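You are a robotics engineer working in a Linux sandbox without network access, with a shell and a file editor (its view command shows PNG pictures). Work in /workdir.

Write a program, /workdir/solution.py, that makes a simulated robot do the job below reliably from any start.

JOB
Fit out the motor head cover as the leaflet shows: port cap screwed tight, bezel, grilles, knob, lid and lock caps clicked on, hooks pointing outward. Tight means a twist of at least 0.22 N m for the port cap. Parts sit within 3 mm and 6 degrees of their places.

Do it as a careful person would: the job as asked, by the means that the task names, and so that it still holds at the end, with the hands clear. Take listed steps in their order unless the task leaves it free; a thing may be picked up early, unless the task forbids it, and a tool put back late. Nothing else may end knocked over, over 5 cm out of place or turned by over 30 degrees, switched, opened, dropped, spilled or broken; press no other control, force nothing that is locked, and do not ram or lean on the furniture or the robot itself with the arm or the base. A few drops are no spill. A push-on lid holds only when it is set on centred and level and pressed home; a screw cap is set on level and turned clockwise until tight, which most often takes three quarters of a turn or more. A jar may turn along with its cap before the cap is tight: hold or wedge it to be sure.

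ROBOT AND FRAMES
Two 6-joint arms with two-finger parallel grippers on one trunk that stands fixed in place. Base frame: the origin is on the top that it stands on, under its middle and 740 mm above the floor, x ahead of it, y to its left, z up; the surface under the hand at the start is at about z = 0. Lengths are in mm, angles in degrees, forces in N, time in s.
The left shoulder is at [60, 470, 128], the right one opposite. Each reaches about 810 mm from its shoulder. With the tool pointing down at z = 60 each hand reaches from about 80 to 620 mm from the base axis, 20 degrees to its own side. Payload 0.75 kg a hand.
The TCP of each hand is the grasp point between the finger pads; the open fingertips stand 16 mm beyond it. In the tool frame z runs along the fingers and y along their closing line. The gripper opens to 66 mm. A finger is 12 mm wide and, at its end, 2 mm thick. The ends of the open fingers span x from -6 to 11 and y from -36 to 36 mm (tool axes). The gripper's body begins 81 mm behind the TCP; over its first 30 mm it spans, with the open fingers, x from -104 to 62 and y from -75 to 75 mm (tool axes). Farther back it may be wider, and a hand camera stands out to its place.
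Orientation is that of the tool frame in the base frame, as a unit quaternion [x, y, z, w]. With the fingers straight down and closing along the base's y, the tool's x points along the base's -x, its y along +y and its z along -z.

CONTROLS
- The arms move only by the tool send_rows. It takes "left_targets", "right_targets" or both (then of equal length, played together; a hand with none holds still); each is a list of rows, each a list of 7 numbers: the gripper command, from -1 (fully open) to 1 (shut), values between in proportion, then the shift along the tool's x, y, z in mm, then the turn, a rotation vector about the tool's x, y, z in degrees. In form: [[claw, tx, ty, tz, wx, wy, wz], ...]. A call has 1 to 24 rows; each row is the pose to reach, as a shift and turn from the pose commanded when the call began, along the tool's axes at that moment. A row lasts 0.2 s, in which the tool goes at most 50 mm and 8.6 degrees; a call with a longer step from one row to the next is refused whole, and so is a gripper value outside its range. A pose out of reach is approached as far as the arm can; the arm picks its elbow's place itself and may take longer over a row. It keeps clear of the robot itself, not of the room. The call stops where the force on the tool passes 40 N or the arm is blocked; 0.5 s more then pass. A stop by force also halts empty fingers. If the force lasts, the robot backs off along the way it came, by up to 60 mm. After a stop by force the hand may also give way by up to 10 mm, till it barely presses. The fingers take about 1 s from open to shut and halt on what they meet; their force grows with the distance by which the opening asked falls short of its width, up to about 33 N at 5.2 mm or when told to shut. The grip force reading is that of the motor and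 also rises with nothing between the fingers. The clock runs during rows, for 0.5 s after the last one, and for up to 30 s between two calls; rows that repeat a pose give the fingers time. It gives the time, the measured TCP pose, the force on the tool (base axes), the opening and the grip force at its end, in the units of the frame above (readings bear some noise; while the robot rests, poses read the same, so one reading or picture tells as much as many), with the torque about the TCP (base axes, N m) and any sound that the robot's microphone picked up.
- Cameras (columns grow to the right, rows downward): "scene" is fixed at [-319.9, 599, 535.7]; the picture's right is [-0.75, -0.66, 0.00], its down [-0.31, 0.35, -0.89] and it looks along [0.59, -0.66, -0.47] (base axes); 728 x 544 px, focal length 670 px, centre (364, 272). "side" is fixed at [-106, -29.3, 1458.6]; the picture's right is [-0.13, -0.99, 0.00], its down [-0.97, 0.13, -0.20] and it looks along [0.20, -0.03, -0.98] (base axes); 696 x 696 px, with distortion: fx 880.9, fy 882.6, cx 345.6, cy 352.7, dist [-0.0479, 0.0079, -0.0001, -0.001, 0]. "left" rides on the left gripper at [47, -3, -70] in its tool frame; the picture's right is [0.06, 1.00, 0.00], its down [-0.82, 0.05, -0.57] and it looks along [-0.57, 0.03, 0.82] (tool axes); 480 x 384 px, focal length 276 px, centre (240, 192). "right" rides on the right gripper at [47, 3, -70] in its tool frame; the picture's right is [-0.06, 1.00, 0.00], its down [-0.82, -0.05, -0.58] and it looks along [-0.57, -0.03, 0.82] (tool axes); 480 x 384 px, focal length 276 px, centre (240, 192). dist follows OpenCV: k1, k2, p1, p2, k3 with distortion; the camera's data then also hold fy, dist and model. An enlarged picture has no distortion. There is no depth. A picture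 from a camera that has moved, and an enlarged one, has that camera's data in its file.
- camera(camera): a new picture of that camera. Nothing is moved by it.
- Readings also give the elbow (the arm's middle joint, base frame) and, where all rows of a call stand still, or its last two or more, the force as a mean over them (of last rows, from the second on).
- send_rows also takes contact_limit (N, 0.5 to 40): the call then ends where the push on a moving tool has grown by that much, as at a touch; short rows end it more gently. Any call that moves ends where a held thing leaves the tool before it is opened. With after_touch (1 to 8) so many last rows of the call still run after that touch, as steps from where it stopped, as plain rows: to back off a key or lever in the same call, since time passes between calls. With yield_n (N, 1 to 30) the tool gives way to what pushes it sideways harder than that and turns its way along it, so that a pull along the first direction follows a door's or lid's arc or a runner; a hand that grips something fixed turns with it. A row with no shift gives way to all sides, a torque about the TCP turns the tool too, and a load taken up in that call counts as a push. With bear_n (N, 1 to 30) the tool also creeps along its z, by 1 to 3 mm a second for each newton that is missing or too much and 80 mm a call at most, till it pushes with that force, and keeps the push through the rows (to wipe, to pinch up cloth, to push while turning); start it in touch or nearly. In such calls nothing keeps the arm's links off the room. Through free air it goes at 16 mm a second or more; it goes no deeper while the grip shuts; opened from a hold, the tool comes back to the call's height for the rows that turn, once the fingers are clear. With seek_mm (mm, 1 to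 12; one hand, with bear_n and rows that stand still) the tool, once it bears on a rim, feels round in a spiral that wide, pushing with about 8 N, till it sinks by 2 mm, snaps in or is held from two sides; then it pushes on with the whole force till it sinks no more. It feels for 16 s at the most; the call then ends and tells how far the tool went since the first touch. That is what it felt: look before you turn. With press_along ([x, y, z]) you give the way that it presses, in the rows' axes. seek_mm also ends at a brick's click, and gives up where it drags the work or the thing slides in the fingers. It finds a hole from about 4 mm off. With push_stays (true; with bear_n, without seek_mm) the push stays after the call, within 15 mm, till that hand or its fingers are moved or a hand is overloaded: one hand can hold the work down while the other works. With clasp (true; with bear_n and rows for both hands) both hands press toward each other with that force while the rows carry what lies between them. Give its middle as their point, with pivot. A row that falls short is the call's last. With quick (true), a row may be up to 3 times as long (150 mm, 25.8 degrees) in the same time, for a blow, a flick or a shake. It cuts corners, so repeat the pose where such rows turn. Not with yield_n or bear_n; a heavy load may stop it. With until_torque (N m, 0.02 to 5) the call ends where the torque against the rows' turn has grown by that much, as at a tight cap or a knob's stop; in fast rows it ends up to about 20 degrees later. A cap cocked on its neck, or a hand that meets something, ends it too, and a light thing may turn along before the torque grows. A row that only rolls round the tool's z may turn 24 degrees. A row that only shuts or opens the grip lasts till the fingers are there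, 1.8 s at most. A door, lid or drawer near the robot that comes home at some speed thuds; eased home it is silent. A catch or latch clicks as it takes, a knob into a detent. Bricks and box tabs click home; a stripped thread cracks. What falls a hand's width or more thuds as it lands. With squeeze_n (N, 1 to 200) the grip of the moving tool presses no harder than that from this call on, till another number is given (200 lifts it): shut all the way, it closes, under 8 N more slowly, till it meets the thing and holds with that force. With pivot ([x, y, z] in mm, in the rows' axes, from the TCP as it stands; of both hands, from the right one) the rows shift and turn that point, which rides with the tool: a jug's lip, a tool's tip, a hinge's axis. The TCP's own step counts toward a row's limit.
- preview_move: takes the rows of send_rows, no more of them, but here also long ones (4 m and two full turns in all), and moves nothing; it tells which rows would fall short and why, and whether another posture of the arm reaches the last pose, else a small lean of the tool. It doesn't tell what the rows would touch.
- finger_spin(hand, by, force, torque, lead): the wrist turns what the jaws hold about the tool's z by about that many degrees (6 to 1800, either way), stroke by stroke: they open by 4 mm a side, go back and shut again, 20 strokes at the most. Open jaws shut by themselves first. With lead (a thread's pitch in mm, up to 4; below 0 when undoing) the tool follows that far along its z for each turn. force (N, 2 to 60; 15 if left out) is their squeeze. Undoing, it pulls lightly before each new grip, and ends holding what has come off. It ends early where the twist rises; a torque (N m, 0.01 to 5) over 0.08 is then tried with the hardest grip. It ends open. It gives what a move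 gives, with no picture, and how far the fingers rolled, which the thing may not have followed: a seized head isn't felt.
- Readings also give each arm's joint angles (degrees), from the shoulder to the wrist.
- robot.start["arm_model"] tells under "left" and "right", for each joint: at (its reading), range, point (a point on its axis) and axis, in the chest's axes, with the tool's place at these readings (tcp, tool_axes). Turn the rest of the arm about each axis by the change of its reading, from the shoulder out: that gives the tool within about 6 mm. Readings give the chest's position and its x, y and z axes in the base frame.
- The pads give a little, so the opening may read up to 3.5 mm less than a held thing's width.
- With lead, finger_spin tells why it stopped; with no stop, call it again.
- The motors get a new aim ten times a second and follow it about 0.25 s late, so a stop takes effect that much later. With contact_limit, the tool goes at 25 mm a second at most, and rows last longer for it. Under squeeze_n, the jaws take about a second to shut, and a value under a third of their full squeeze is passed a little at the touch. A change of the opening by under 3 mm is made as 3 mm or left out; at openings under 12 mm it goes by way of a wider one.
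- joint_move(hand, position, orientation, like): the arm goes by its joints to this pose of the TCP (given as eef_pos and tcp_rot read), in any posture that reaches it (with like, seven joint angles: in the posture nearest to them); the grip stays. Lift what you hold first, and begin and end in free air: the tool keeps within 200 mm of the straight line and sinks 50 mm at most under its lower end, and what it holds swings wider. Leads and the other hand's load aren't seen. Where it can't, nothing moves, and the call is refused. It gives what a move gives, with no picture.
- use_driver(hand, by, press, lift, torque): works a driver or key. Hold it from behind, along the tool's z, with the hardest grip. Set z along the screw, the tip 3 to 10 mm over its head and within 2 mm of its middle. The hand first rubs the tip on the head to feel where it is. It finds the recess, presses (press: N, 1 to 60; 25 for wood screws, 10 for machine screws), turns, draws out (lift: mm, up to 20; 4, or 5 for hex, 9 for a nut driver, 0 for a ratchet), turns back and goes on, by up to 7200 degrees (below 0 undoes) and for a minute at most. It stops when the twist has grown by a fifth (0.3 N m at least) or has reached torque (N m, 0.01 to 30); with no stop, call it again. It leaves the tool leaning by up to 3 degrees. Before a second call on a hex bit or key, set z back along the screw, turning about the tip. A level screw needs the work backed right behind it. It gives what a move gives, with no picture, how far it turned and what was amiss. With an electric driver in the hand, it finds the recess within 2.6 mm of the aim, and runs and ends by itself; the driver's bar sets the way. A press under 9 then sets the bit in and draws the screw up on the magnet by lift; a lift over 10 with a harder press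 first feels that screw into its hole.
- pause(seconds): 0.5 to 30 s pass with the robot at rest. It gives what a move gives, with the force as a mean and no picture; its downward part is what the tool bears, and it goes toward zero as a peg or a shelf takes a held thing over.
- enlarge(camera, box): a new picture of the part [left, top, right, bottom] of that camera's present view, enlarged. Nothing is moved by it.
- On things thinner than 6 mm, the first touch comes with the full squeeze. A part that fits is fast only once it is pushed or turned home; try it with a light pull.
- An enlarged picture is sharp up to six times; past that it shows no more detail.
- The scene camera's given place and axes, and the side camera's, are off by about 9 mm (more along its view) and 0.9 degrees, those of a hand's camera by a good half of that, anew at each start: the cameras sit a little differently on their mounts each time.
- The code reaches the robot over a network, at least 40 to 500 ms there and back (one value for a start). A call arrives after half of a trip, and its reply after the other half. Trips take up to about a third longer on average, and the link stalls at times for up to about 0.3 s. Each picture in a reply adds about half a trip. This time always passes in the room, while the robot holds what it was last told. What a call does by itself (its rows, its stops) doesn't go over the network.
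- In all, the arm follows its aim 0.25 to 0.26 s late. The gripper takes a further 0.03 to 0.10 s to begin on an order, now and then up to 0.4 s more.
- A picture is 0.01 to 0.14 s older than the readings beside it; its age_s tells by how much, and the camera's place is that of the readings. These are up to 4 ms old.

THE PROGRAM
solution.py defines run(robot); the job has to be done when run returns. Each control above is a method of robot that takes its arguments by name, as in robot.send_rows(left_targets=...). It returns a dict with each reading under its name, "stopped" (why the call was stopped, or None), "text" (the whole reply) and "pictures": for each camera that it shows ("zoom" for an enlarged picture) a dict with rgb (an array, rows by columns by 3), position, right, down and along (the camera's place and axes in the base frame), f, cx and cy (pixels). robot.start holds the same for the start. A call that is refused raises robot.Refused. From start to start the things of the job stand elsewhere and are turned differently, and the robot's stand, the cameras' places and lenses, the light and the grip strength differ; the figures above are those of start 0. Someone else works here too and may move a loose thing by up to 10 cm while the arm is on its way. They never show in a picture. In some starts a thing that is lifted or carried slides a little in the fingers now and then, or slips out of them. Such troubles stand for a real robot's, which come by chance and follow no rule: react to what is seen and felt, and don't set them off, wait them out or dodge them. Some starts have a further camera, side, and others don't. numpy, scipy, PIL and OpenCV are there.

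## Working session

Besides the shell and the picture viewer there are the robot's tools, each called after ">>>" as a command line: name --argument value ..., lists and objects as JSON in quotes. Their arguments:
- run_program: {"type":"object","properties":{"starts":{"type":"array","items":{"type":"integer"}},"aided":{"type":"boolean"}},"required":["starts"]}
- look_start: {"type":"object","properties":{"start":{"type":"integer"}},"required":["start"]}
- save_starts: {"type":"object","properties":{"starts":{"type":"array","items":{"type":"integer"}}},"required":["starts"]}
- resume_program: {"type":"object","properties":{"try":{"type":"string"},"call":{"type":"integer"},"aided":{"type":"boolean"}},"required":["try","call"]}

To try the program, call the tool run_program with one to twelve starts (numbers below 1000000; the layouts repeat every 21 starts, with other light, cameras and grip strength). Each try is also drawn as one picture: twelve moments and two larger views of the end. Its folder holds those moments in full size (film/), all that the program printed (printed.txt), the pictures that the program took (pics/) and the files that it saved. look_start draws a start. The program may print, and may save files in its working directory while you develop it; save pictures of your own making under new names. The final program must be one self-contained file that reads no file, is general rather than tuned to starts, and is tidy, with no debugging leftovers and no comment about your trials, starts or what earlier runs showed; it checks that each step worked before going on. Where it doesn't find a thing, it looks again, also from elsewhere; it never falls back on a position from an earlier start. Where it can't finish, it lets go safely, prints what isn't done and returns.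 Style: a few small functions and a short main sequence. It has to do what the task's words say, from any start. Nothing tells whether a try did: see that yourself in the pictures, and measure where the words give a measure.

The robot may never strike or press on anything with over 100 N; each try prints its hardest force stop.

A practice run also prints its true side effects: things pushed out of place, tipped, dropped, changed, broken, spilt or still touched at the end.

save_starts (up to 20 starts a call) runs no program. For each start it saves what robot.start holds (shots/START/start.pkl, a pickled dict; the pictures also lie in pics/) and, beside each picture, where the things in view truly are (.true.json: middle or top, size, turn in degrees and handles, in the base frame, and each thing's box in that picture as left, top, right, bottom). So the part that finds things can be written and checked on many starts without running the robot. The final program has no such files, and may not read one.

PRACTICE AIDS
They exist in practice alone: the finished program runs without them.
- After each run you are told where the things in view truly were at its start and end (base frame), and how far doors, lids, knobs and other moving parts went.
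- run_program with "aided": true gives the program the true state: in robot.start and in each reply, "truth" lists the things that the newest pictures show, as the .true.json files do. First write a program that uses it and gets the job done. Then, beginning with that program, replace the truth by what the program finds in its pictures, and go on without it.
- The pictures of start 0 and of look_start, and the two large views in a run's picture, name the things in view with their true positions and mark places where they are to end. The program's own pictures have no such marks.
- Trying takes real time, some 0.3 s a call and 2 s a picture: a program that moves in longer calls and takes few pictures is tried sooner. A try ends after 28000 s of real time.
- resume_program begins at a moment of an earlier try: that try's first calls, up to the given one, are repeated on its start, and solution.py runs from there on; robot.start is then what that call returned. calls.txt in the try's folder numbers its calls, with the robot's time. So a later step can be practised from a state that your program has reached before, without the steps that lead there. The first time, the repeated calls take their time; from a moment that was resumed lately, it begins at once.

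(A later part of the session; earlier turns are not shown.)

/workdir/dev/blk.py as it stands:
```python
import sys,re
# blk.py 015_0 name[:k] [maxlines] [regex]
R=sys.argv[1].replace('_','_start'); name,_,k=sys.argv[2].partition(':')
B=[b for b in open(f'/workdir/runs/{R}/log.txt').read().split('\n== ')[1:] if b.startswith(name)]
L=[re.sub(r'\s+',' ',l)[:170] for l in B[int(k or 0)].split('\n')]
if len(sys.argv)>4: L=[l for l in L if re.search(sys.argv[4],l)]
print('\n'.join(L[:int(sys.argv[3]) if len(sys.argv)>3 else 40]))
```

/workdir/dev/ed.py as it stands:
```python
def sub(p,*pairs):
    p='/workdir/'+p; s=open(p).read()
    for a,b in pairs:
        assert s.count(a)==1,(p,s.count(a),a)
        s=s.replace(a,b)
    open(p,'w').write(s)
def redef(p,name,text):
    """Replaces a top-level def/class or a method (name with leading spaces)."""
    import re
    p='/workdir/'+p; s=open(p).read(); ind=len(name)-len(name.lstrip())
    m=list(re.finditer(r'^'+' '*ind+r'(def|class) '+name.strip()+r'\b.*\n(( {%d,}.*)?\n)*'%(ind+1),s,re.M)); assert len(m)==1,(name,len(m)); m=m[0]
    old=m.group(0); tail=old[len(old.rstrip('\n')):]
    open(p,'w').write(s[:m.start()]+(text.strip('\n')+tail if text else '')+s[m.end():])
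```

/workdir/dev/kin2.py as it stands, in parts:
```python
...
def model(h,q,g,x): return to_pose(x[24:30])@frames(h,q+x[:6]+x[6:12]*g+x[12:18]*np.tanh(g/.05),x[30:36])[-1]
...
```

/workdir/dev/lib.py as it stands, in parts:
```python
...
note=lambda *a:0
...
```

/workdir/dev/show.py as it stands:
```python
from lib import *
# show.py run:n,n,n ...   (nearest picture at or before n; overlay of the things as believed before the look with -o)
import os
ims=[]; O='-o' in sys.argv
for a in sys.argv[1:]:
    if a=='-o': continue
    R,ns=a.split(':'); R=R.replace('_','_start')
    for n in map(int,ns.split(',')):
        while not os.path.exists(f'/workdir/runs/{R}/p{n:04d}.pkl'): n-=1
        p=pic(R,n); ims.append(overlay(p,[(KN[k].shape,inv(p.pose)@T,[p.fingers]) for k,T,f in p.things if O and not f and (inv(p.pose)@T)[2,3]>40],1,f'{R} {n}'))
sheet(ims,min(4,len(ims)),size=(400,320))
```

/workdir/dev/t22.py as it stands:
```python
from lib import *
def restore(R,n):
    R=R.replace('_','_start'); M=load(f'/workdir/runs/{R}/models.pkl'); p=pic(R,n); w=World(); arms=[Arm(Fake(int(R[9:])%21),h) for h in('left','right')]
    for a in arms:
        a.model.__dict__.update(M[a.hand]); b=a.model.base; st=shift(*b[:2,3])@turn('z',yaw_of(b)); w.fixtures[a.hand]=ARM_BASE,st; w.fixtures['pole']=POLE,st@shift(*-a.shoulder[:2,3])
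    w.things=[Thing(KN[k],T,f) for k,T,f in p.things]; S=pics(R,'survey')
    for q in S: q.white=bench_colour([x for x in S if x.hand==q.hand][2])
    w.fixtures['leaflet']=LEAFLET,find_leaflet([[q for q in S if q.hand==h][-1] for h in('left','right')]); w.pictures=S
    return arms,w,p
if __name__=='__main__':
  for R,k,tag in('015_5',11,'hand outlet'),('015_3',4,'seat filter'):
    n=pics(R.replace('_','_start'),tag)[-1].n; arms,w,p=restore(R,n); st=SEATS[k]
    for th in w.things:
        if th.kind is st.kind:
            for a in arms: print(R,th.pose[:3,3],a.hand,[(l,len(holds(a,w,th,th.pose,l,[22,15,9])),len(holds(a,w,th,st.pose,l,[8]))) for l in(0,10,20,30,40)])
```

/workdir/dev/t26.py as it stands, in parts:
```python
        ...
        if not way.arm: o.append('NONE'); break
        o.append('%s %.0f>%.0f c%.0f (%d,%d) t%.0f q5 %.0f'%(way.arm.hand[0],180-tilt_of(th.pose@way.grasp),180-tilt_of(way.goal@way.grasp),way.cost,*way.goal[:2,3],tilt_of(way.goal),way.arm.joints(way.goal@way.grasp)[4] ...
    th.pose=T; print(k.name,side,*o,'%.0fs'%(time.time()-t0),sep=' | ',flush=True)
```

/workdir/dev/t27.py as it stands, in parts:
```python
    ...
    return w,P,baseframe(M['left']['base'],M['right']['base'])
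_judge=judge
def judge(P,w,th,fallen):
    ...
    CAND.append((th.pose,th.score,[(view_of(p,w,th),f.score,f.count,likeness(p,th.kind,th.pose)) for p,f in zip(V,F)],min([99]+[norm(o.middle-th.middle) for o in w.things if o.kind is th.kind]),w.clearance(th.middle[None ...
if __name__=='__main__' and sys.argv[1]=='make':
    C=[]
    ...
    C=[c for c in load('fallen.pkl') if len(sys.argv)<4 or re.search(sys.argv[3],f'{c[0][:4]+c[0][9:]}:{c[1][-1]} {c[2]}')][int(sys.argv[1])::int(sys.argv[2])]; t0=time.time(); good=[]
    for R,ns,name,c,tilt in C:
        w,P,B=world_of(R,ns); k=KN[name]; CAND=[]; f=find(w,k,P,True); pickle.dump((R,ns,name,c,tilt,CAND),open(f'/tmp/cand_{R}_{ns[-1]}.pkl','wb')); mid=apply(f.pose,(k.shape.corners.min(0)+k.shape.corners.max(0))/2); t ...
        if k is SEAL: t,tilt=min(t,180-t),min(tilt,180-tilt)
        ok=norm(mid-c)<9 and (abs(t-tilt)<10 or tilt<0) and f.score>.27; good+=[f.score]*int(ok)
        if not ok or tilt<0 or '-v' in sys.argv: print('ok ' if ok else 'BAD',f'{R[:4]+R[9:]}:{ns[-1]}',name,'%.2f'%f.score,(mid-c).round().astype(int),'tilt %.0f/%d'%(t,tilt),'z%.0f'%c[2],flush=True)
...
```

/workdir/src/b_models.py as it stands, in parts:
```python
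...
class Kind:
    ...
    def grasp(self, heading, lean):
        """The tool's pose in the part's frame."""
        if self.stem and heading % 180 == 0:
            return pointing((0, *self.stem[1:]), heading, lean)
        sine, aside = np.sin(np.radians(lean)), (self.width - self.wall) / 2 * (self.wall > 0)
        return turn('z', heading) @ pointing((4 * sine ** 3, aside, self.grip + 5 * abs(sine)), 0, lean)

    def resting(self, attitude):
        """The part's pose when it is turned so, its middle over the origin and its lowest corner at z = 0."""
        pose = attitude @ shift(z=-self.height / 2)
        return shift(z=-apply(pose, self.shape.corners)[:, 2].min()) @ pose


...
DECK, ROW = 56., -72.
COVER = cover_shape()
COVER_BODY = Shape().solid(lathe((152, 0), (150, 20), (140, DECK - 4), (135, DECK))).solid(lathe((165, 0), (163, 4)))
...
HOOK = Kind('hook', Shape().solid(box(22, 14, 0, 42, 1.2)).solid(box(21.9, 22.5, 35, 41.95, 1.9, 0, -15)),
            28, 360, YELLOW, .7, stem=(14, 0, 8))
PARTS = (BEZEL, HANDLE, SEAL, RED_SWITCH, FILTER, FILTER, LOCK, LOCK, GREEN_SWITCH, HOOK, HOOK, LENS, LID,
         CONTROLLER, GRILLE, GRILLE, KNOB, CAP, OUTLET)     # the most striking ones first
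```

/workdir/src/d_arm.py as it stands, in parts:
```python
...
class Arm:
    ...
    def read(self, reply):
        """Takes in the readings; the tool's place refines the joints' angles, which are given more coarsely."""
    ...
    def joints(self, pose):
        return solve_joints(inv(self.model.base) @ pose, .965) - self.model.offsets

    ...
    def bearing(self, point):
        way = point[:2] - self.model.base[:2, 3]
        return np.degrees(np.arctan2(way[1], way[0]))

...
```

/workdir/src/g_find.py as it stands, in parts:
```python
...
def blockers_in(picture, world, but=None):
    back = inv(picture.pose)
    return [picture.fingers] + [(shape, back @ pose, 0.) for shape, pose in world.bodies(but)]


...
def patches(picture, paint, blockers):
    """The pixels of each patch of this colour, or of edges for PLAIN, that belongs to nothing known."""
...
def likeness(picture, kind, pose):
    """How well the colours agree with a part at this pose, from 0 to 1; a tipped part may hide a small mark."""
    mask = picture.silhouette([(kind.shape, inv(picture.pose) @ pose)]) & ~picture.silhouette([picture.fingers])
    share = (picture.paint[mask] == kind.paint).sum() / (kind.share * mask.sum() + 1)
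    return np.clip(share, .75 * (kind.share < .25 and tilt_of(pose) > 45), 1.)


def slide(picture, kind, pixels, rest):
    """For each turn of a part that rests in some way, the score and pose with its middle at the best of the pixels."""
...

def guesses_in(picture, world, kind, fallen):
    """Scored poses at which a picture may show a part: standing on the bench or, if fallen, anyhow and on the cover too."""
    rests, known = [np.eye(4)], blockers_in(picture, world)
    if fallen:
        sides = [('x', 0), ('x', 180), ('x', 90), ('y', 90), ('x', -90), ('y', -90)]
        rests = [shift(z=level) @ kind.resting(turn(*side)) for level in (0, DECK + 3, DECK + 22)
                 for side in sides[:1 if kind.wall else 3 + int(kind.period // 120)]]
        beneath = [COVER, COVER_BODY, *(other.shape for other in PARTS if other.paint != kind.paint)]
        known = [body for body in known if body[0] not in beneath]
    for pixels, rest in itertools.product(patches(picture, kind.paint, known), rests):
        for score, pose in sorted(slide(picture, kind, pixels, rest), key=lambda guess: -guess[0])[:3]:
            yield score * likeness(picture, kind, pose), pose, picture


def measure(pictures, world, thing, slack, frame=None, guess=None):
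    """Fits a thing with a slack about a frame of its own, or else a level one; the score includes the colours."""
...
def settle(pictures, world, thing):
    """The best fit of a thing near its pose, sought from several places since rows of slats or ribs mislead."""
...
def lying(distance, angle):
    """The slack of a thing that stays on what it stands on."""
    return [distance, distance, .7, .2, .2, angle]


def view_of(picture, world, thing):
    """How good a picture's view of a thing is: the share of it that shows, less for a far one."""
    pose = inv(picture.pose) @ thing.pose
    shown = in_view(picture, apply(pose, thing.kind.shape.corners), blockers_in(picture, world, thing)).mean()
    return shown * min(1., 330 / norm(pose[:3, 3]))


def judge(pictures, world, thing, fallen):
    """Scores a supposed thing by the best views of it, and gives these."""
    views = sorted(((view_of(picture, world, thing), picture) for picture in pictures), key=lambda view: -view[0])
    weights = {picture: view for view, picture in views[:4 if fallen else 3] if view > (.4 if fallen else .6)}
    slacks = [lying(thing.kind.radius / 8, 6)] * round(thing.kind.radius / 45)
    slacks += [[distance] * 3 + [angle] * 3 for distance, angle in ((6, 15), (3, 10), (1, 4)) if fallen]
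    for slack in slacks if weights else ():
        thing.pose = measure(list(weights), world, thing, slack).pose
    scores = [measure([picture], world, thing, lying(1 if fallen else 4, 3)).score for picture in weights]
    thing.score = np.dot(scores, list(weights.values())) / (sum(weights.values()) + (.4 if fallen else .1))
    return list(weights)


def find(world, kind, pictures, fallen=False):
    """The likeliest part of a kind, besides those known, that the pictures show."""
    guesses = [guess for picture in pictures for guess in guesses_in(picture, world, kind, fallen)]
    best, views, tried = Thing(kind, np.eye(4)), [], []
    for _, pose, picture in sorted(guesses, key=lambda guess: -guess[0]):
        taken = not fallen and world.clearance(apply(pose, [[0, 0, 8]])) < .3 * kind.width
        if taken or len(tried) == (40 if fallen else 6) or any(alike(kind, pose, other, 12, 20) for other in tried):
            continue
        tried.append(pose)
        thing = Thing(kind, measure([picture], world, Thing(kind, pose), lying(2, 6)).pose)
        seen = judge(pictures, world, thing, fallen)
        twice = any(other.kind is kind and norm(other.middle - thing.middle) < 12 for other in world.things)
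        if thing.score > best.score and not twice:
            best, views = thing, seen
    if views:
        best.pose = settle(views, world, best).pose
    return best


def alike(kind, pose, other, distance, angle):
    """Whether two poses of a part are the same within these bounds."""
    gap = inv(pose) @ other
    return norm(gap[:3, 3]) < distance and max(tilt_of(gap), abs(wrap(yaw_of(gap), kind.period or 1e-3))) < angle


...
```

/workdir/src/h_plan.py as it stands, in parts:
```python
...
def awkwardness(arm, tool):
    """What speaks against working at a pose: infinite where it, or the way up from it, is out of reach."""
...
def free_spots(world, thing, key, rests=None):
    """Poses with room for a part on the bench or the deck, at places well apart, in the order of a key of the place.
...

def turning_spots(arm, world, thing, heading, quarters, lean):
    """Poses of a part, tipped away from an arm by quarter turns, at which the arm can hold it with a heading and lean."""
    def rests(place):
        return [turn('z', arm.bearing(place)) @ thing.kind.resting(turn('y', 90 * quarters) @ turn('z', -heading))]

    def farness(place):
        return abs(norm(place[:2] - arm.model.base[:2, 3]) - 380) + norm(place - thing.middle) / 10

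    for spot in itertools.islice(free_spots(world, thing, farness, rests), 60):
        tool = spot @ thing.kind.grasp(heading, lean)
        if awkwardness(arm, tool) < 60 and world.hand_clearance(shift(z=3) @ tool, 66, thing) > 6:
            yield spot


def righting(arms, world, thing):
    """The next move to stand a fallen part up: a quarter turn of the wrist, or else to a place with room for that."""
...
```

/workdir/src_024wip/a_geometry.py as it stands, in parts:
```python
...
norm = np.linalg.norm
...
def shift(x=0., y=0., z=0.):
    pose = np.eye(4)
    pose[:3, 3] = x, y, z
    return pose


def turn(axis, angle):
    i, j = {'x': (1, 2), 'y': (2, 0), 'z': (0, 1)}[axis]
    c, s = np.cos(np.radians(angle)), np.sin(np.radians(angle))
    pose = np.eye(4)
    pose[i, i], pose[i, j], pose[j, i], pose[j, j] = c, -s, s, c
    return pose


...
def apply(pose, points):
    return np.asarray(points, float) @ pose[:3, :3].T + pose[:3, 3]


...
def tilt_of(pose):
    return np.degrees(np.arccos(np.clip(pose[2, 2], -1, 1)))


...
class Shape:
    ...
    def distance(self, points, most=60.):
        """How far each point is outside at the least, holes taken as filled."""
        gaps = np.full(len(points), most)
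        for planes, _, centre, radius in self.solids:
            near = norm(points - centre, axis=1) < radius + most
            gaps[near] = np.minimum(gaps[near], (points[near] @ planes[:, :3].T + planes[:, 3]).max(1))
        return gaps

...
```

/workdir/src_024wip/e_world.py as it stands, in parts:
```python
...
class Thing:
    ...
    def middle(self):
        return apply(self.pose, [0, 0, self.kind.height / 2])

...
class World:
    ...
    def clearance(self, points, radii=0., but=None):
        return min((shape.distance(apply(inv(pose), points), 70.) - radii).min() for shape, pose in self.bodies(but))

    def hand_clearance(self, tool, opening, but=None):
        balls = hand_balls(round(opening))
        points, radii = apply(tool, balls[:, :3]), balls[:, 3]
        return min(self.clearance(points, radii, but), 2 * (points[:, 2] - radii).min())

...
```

```bash
cd /workdir/dev && export PYTHONPATH=.:$PYTHONPATH && python3 - <<'E'
from ed import *
redef('src/g_find.py','guesses_in','''
def candidates(world, kind, pictures, rest, count):
    """The likeliest few parts of a kind that rest in some way, each fitted to one picture."""
    guesses, tried = [], []
    beneath = [COVER, COVER_BODY, *(other.shape for other in PARTS if other.paint != kind.paint)] * int(rest[2, 3] > DECK)
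    for picture in pictures:
        for pixels in patches(picture, kind.paint, [body for body in blockers_in(picture, world) if body[0] not in beneath]):
            best = sorted(slide(picture, kind, pixels, rest), key=lambda guess: -guess[0])[:3]
            guesses += [(score * likeness(picture, kind, pose), pose, picture) for score, pose in best]
    for _, pose, picture in sorted(guesses, key=lambda guess: -guess[0]):
        thing = Thing(kind, pose)
        taken = not beneath and world.clearance(np.array([[*thing.middle[:2], 8]])) < .3 * kind.width
        if not taken and len(tried) < count and not any(alike(kind, pose, other, 12, 20) for other in tried):
            tried.append(pose)
            yield Thing(kind, measure([picture], world, thing, lying(2, 6)).pose)
''')
redef('src/g_find.py','find','''
def find(world, kind, pictures, fallen=False):
    """The likeliest part of a kind, besides those known: standing on the bench or, if fallen, anyhow and anywhere."""
    sides = [('x', 0), ('x', 180), ('x', 90), ('y', 90), ('x', -90), ('y', -90)][:1 if kind.wall else 3 + int(kind.period // 120)]
    rests = [shift(z=level) @ kind.resting(turn(*side)) for level in (0, DECK + 3, DECK + 22) for side in sides]
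    best, most, views = Thing(kind, np.eye(4)), 0., []
    for rest in rests if fallen else rests[:1]:
        for thing in candidates(world, kind, pictures, rest, 6 if rest is rests[0] else 4):
            weight, seen = judge(pictures, world, thing, fallen)
            if weight > most and all(other.kind is not kind or norm(other.middle - thing.middle) > 12 for other in world.things):
                best, most, views = thing, weight, seen
    if views:
        best.pose = settle(views, world, best).pose
    return best
''')
redef('src/g_find.py','judge','''
def judge(pictures, world, thing, fallen):
    """Scores a supposed thing by the best views of it; gives the weight of the evidence and these views."""
    views = sorted(((view_of(picture, world, thing), picture) for picture in pictures), key=lambda view: -view[0])
    weights = {picture: view for view, picture in views[:4 if fallen else 3] if view > (.4 if fallen else .6)}
    slacks = [lying(thing.kind.radius / 8, 6)] * round(thing.kind.radius / 45)
    slacks += [[distance] * 3 + [angle] * 3 for distance, angle in ((6, 15), (3, 10), (1, 4)) if fallen]
    for slack in slacks if weights else ():
        thing.pose = measure(list(weights), world, thing, slack).pose
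    fits = [measure([picture], world, thing, lying(1 if fallen else 4, 3)) for picture in weights]
    shares = np.array([*weights.values()]) / (sum(weights.values()) + (.4 if fallen else .1))
    thing.score = shares @ [found.score for found in fits]
    corners = apply(thing.pose, thing.kind.shape.corners)
    sunk = -min(corners[:, 2].min(), COVER_BODY.distance(corners).min())
    note(LAST.__setitem__(slice(None), [(w, f.score, f.count) for w, f in zip(weights.values(), fits)])) if 'LAST' in globals() else 0
    belief = (shares @ [found.count for found in fits]) ** .3 * np.clip(1.4 - sunk / 8, 0, 1) * (1 + .1 * (tilt_of(thing.pose) < 45))
    return thing.score * (belief if fallen else 1), list(weights)
''')
s=open('t27.py').read(); a=s.index('_judge=judge'); b=s.index("if __name__=='__main__' and")
s=s[:a]+'''import lib
lib.LAST=[]; _judge=judge
def judge(P,w,th,fallen):
    r=_judge(P,w,th,fallen)
    CAND.append((th.pose,th.score,list(lib.LAST),min([99]+[norm(o.middle-th.middle) for o in w.things if o.kind is th.kind]),w.clearance(th.middle[None]))); return r
if __name__=='__main__': lib.judge=judge
'''+s[b:].replace('norm(mid-c)<9','norm(mid-c)<(16 if k is HOOK else 9)').replace("for R,ns,name,c,tilt in C:\n","for R,ns,name,c,tilt in C:\n        if c[2]>95: continue\n")
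open('t27.py','w').write(s)
E
rm /tmp/cand_*; (timeout 4000 python3 t27.py 0 2 > /tmp/f0.txt 2>&1 &  timeout 4000 python3 t27.py 1 2 > /tmp/f1.txt 2>&1; wait; cat /tmp/f0.txt /tmp/f1.txt | sort | grep -v "^ok" | cut -c1-120)
```

```text
Still running in the background as job /tmp/bash_jobs.1000/35986c7d3d4a (pid 10210).
```

```bash
cd /workdir/dev && export PYTHONPATH=.:$PYTHONPATH && python3 - <<'E'
from ed import *
redef('src/h_plan.py','turning_spots','''
def turning_spots(arm, world, thing, heading, quarters, lean):
    """Poses of a part, tipped toward a heading by quarter turns, at which an arm can well hold it with this lean."""
    def rests(place):
        tipped = thing.kind.resting(turn('y', 90 * quarters) @ turn('z', -heading))
        return [turn('z', arm.bearing(place) + swing) @ tipped for swing in (0, 80, -80, 125, -125)]

    def farness(place):
        return abs(norm(place[:2] - arm.model.base[:2, 3]) - 380) + norm(place - thing.middle) / 10

    for spot in itertools.islice(free_spots(world, thing, farness, rests), 400):
        tool = spot @ thing.kind.grasp(heading, lean)
        if awkwardness(arm, tool) < 20 and world.hand_clearance(shift(z=3) @ tool, 66, thing) > 6:
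            yield spot
''')
sub('dev/t26.py',("q5 %.0f'","q %s'"),("way.arm.joints(way.goal@way.grasp)[4])","way.arm.joints(way.goal@way.grasp)[3:].astype(int))"))
E
timeout 400 python3 t26.py plan 2>&1 | cut -c1-230 | tr -s ' '
```

```text
[134.11 285.04 -1.78]
bezel | ('y', 90) | NONE | 1s
seal | ('x', 90) | r 38>52 c21 (150,-195) t0 q [-36 102 141] | 1s
red switch | ('x', 180) | l 38>52 c27 (-152,199) t90 q [-54 72 135] | l 0>0 c11 (-178,194) t90 q [ -1 55 -80] | l 38>52 c25 (-165,195) t0 q [-54 72 134] | 1s
filter | ('x', 180) | r 38>52 c49 (-20,-44) t90 q [ 28 103 -143] | r 38>52 c38 (-15,-30) t0 q [-55 75 127] | 0s
filter | ('x', 90) | r 38>52 c23 (-285,0) t0 q [-56 69 136] | 0s
lock cap | ('x', 90) | r 15>15 c23 (-110,202) t90 q [-11 60 28] | l 38>52 c30 (-105,210) t0 q [ 51 72 -138] | 2s
lock cap | ('x', 90) | r 20>20 c32 (99,-173) t90 q [17 59 57] | r 38>52 c24 (135,-240) t0 q [-33 97 147] | 4s
green switch | ('y', 90) | l 38>52 c57 (-75,225) t0 q [ 51 72 -138] | 0s
hook | ('x', 90) | r 38>52 c24 (150,-315) t0 q [-55 70 134] | 0s
hook | ('y', 90) | r 0>0 c28 (84,-276) t90 q [-3 48 0] | r 38>52 c28 (135,-240) t0 q [ 27 97 -147] | 1s
lens | ('y', 90) | l 0>0 c15 (-177,194) t90 q [ -1 54 -80] | l 38>52 c43 (-165,195) t0 q [-54 72 134] | 2s
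lid | ('x', 180) | l 38>52 c26 (-158,197) t90 q [-54 73 134] | l 0>0 c11 (-171,194) t90 q [ -1 56 -80] | l 38>52 c25 (-165,195) t0 q [-55 72 135] | 1s
controller | ('x', 180) | l 38>52 c22 (-150,200) t90 q [-54 73 135] | l 0>0 c11 (-180,194) t90 q [ -1 55 -81] | l 38>52 c25 (-165,195) t0 q [-54 72 134] | 1s
grille | ('x', 180) | r 38>52 c43 (130,-215) t90 q [ 27 99 -146] | r 0>0 c9 (168,-345) t90 q [-2 57 0] | r 38>52 c18 (195,-360) t0 q [ 29 102 -143] | 1s
grille | ('x', 180) | r 38>52 c20 (128,-229) t90 q [-56 70 134] | r 38>52 c24 (165,-150) t0 q [ 50 71 -128] | 1s
knob | ('x', 180) | l 38>52 c22 (-112,208) t90 q [ 51 72 -138] | l 0>0 c11 (-172,194) t90 q [ -1 55 -80] | l 38>52 c25 (-165,195) t0 q [-55 72 135] | 1s
port cap | ('x', 180) | r 38>52 c18 (146,-430) t90 q [ 50 69 -136] | r 38>52 c25 (150,-420) t0 q [ 50 68 -137] | 0s
outlet | ('x', 90) | l 38>52 c19 (-165,195) t0 q [-54 72 134] | 0s
handle | ('y', 90) | l 38>52 c31 (105,390) t0 q [-35 106 137] | 0s
```

```bash
cd /workdir/dev && export PYTHONPATH=.:$PYTHONPATH && grep -n "RESULT\|fallen" ../runs/025_start3/log.txt | sed -n 3,12p | cut -c1-100; python3 blk.py 025_3 filter:0 30 '^ \[|TROUBLE|RESULT|lean'; python3 blk.py 025_3 filter:1 30 'track|SEAT|TROUBLE|RESULT|lean'; python3 blk.py 025_8 grille:1 8; grep -B4 "RESULT fail hook" ../runs/025_start7/log.txt | cut -c1-120
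```

```text
132:RESULT ok port cap True
143:   [291] fallen filter 0.45 [ -87.36 -166.9    -1.91] [ 0.05 -0.12 -0.99]
144:   [300] fallen filter 0.57 [ -77.2  -165.51   13.9 ] [-0.04 -0.15 -0.99]
172:RESULT ok filter True
174:RESULT fail filter False
185:   [362] fallen grille 0.52 [ -47.82 -212.24   11.1 ] [0.01 0.   1.  ]
186:   [371] fallen grille 0.54 [ -47.9  -212.21   10.9 ] [-0.  0.  1.]
216:RESULT ok grille True
218:RESULT fail grille False
228:   [433] fallen red switch 0.14 [-82.64 186.91  13.3 ] [-1.   -0.   -0.01]
filter left lean 30 open 61 cost 39 520
 [271] track 0.52/0.54 [ 0.05 -0.22 -0.73 0.06 -0.01 -0.25] z -0.8
 [273] near 0.52 [-0.12 -0.41 0.16 -0.26 -0.01 0.25] z -0.7
 [277] held [-0.28 2.62 0.03 -0.16 -0.04 -0.2 ]
 [279] send_rows {'heard': 'thud'}
TROUBLE dropped
 [291] fallen filter 0.45 [ -87.36 -166.9 -1.91] [ 0.05 -0.12 -0.99]
 [300] fallen filter 0.57 [ -77.2 -165.51 13.9 ] [-0.04 -0.15 -0.99]
filter right lean 0 open 61 cost 66 RELAY 5 678
 [302] track 0.68/0.46 [ 0.1 -0.62 -0.94 0.05 -0.04 0.06] z -1.1
grille right lean 0 open 66 cost 7 481
 [286] track 0.67/0.69 [ 1.13 -0.72 -1.5 -0.33 -0.04 -0.01] z 0.7
 [288] near 0.60 [-0.06 0.04 -0.97 -0.32 -0.01 -0.13] z -0.3
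 down [-1.14 0.18 -0.09] [0.14 0.34 0.19]
 opening 49.0 49.8
 fits 0.56 [0. 0. 0. 0. 0. 0.]
 [292] held [ 0.19 1.76 -0.13 -0.14 -0.33 0.02]
 [294] send_rows {'heard': 'thud'}
   [968] held [ 0.3  -0.21 -0.03  0.19  0.2  -0.31]
    fits 0.45 0.46 [ 0.03  0.54  0.37  0.43  0.   -0.02]
   [971] held [ 0.11  0.02  0.03  0.03 -0.21 -0.02]
TROUBLE no hook can be reached
RESULT fail hook False
```

```bash
cd /workdir/dev && export PYTHONPATH=.:$PYTHONPATH && awk '/RESULT ok hook/{f=1} f' ../runs/025_start7/log.txt | grep "==\|TROU" | cut -c1-80; awk '/\[306\] fallen/{f=1} /RESULT/{f=0} f' ../runs/025_start8/log.txt | head -8 | cut -c1-120; python3 show.py -o 025_8:315,317 025_7:867,912 025_9:921,1042 025_3:371 025_9:443
```

```text
== hook right lean 70 open 44 cost inf RELAY 61 1756
== hook right lean 90 open 44 cost inf RELAY 1 1781
== hook left lean 90 open 44 cost inf RELAY 12 1797
== hook right lean 90 open 44 cost inf RELAY 12 1821
== hook right lean 105 open 44 cost inf RELAY 13 1847
TROUBLE no hook can be reached
   [306] fallen grille 0.56 [ -47.01 -302.83   10.75] [-0.01  0.    1.  ]
   [315] fallen grille 0.51 [ -46.75 -302.66   10.78] [-0. -0.  1.]
== grille right lean 10 open 66 cost 15  651
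   [317] track 0.23/0.51 [-52.51   9.91   0.68  -0.12   0.03   1.28] z -0.4
TROUBLE the grille is not where it was
   [326] fallen grille 0.44 [-37.1   60.8   82.62] [ 0.05  0.18 -0.98]
   [337] fallen grille 0.39 [-23.71 265.26  25.84] [0.26 0.96 0.1 ]
   [346] fallen grille 0.26 [108.4  346.99  24.61] [-0.96  0.2   0.17]
```

View /workdir/pics/m.png

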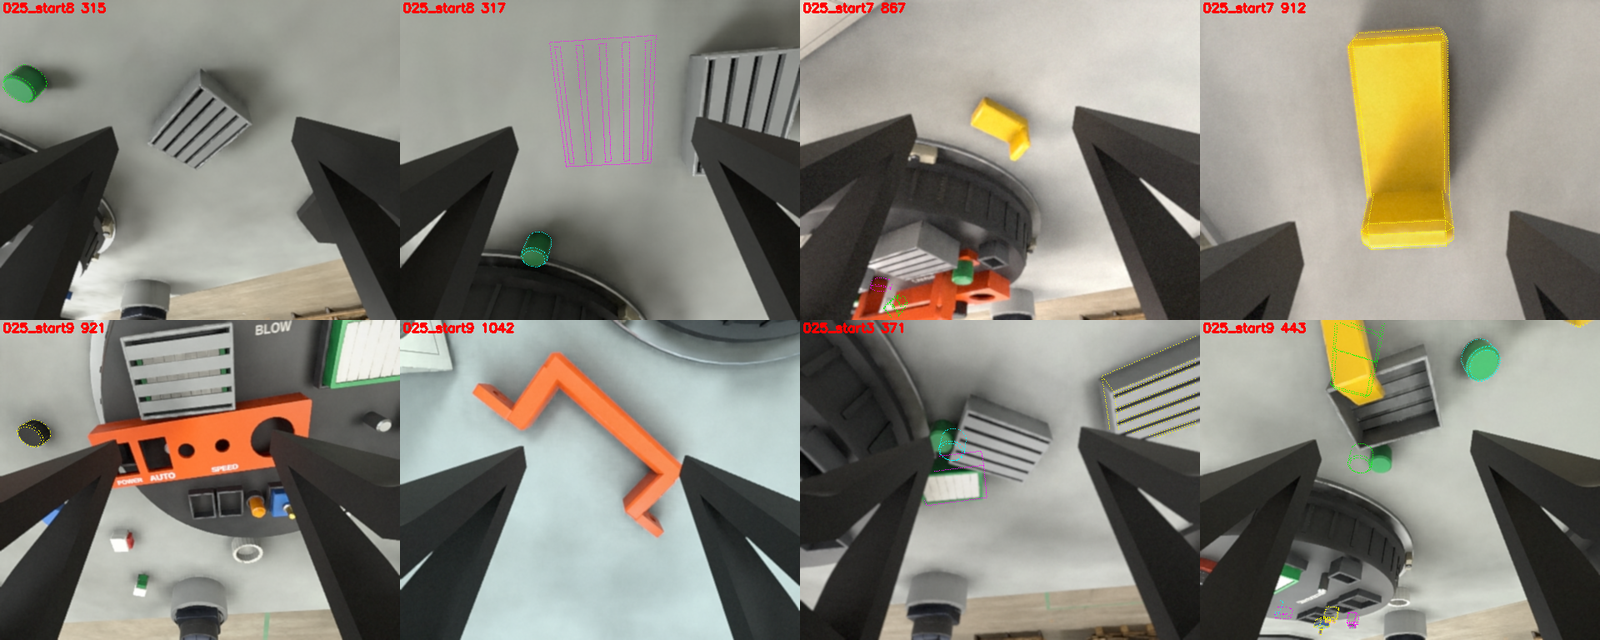

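```bash
cat /tmp/f0.txt | tail -12 | cut -c1-160; tail -3 /tmp/f1.txt | cut -c1-160
```

```text
BAD 025_7:569 outlet 0.20 [  36 -290   83] tilt 84/124 z21
ok  025_8:315 grille 0.51 [0 0 0] tilt 0/-1 z11
BAD 025_8:337 grille 0.33 [  69 -200   54] tilt 7/-1 z26
BAD 025_8:395 grille 0.54 [-2  0 13] tilt 2/-1 z-3
BAD 025_8:747 handle 0.27 [ -5 -33  11] tilt 23/23 z64
ok  025_8:820 lock cap 0.58 [0 0 0] tilt 0/-1 z8
ok  025_8:893 lock cap 0.53 [0 0 0] tilt 89/-1 z66
BAD 025_9:434 grille 0.32 [177  15   9] tilt 148/-1 z14
BAD 025_9:773 controller 0.36 [  5 -10   8] tilt 55/126 z11
BAD 025_9:1033 handle 0.34 [122  74 -65] tilt 90/47 z76
BAD 025_9:1095 hook 0.24 [12 -6 12] tilt 43/43 z13
73 of 88 lowest [0.28 0.29 0.3  0.3  0.3  0.32 0.32 0.32] 10s each
BAD 025_9:1024 handle 0.12 [ 39 -10   9] tilt 88/34 z76
BAD 025_9:1172 hook 0.22 [ 6 -3  6] tilt 70/43 z13
69 of 88 lowest [0.29 0.31 0.32 0.32 0.33 0.35 0.35 0.36] 10s each
```

```bash
cd /workdir/dev && export PYTHONPATH=.:$PYTHONPATH && cat /tmp/f0.txt /tmp/f1.txt | sort | grep "^BAD" | grep -v "/-1" | cut -c5-90; python3 t28.py | cut -c1-250 | tr -d "'" | awk 'NR<4 || /z-3/'
```

```text
025_1:227 port cap 0.36 [-1  2  1] tilt 1/180 z11
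025_1:236 port cap 0.37 [-1  2  1] tilt 0/180 z11
025_1:638 lens 0.47 [-4  1  2] tilt 0/180 z12
025_1:879 lid 0.63 [-4  0  1] tilt 0/180 z7
025_1:914 lid 0.62 [-4  1  1] tilt 0/180 z7
025_2:490 bezel 0.24 [-14 -10  20] tilt 38/151 z51
025_2:499 bezel 0.28 [-10 -28  13] tilt 150/151 z51
025_3:433 red switch 0.25 [-1  1 -1] tilt 90/90 z14
025_4:183 port cap 0.42 [-1 -1  1] tilt 0/180 z11
025_4:207 port cap 0.38 [-1 -1  1] tilt 0/180 z11
025_4:845 lid 0.61 [0 0 2] tilt 1/180 z63
025_4:920 lid 0.62 [ 0 -1  0] tilt 0/180 z7
025_6:117 seal 0.00 [-65 184   0] tilt 0/0 z5
025_6:126 seal 0.00 [-65 184   0] tilt 0/0 z5
025_7:569 outlet 0.20 [  36 -290   83] tilt 84/124 z21
025_7:620 outlet 0.16 [ 5  3 -4] tilt 147/124 z21
025_8:747 handle 0.27 [ -5 -33  11] tilt 23/23 z64
025_8:756 handle 0.34 [ -4 -34  12] tilt 23/23 z64
025_9:1024 handle 0.12 [ 39 -10   9] tilt 88/34 z76
025_9:1033 handle 0.34 [122  74 -65] tilt 90/47 z76
025_9:1095 hook 0.24 [12 -6 12] tilt 43/43 z13
025_9:1172 hook 0.22 [ 6 -3  6] tilt 70/43 z13
025_9:313 port cap 0.41 [1 2 1] tilt 0/180 z11
025_9:764 controller 0.35 [  5 -10   8] tilt 55/126 z11
025_9:773 controller 0.36 [  5 -10   8] tilt 55/126 z11
025_9:819 controller 0.26 [ -8  -3 -10] tilt 4/4 z37
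151 no right candidate: [2:490beze, 2:499beze, 6:117seal, 6:126seal, 7:569outl, 7:620outl, 8:747hand, 9:1024hand, 9:1033hand, 9:1095hook, 9:1172hook]
sunk of right [-6.05 -2.28 -1.88 -1.21 -0.85  0.79]
mean [0:538knob, 10:155port, 10:691cont, 10:700cont, 2:362gree, 3:300filt, 4:328filt, 4:337filt, 6:251filt, 8:756hand, 9:466red , 9:773cont, 9:819cont]
z-3 up1 e0 [10:155port, 3:300filt, 4:328filt, 4:337filt, 6:251filt, 8:756hand, 9:380gril, 9:773cont, 9:819cont]
z-3 up1 e0.3 [10:155port, 1:236port, 3:300filt, 8:756hand, 9:764cont, 9:773cont, 9:819cont]
z-3 up1 e0.6 [10:155port, 1:236port, 1:638lens, 4:183port, 4:207port, 4:845lid, 8:756hand, 9:764cont, 9:773cont, 9:819cont]
z-3 up1.1 e0 [1:227port, 1:236port, 1:879lid, 1:914lid, 3:300filt, 4:183port, 4:207port, 4:337filt, 4:845lid, 4:920lid, 8:756hand, 9:313port, 9:773cont]
z-3 up1.1 e0.3 [1:227port, 1:236port, 1:638lens, 1:879lid, 1:914lid, 4:183port, 4:207port, 4:845lid, 4:920lid, 8:756hand, 9:313port, 9:764cont, 9:773cont, 9:819cont]
z-3 up1.1 e0.6 [1:227port, 1:236port, 1:629lens, 1:638lens, 1:879lid, 1:914lid, 4:183port, 4:207port, 4:845lid, 4:920lid, 8:756hand, 9:313port, 9:764cont, 9:773cont, 9:819cont]
z-3 up1.2 e0 [1:227port, 1:236port, 1:638lens, 1:870lid, 1:879lid, 1:914lid, 4:183port, 4:207port, 4:845lid, 4:920lid, 8:756hand, 9:160port, 9:313port, 9:773cont]
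z-3 up1.2 e0.3 [1:227port, 1:236port, 1:629lens, 1:638lens, 1:870lid, 1:879lid, 1:914lid, 4:183port, 4:207port, 4:845lid, 4:920lid, 8:756hand, 9:160port, 9:184port, 9:313port, 9:764cont, 9:773cont, 9:819cont]
z-3 up1.2 e0.6 [10:770cont, 1:227port, 1:236port, 1:629lens, 1:638lens, 1:870lid, 1:879lid, 1:914lid, 4:183port, 4:207port, 4:834lid, 4:845lid, 4:920lid, 8:756hand, 9:160port, 9:184port, 9:313port, 9:764cont, 9:77
```

```bash
cd /workdir/dev && export PYTHONPATH=.:$PYTHONPATH && python3 show.py -o 025_1:885,241,879,644 025_6:923,126 025_10:380 025_4:343
```

```text
(no output)
```

View /workdir/pics/m.png

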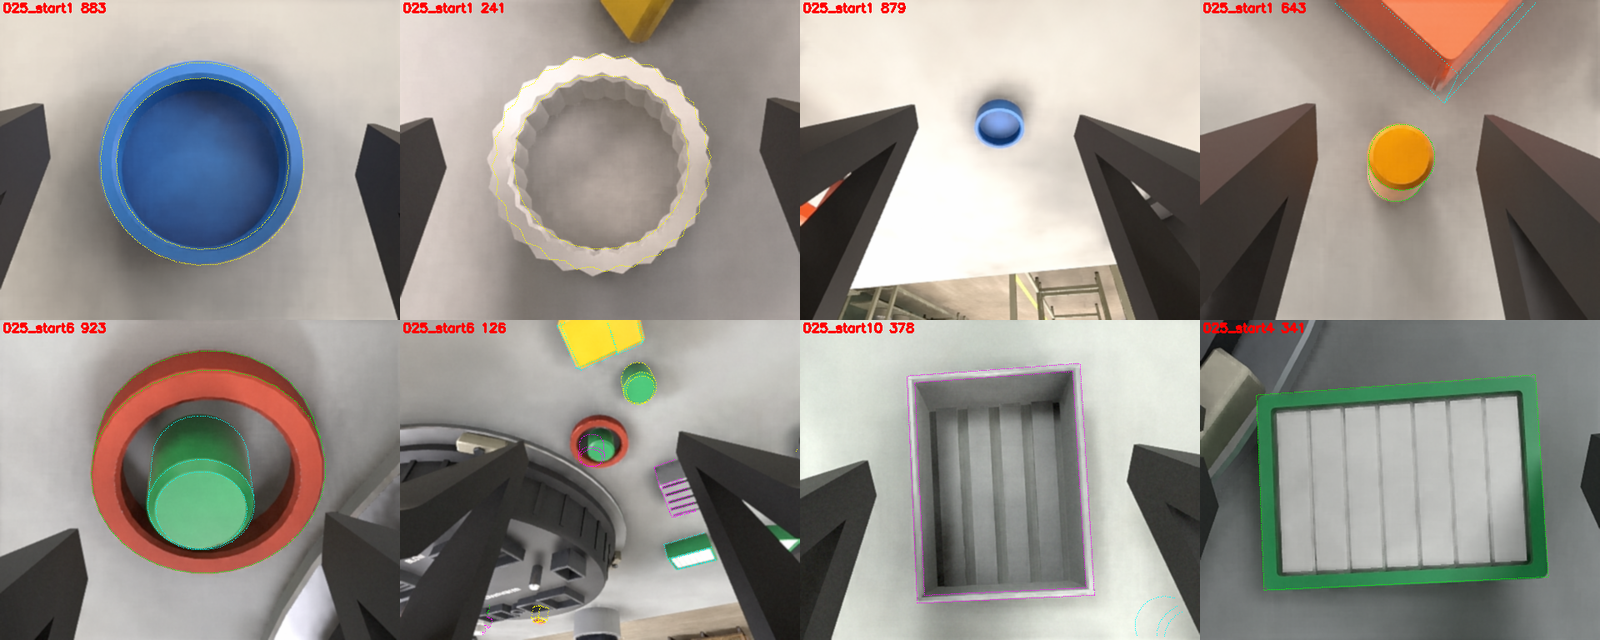

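```bash
cd /workdir && wc -l src/*.py src_023/*.py solution.py && cmp solution.py solution_023_clean.py && echo same
```

```text
   195 src/a_geometry.py
   146 src/b_models.py
   155 src/c_vision.py
   235 src/d_arm.py
    98 src/e_world.py
   121 src/f_calibrate.py
   258 src/g_find.py
   149 src/h_plan.py
   239 src/i_hold.py
   134 src/j_job.py
   189 src_023/a_geometry.py
   135 src_023/b_models.py
   153 src_023/c_vision.py
   229 src_023/d_arm.py
    85 src_023/e_world.py
   123 src_023/f_calibrate.py
   180 src_023/g_find.py
   115 src_023/h_plan.py
   245 src_023/i_hold.py
   130 src_023/j_job.py
  1565 solution.py
  4879 total
same
```

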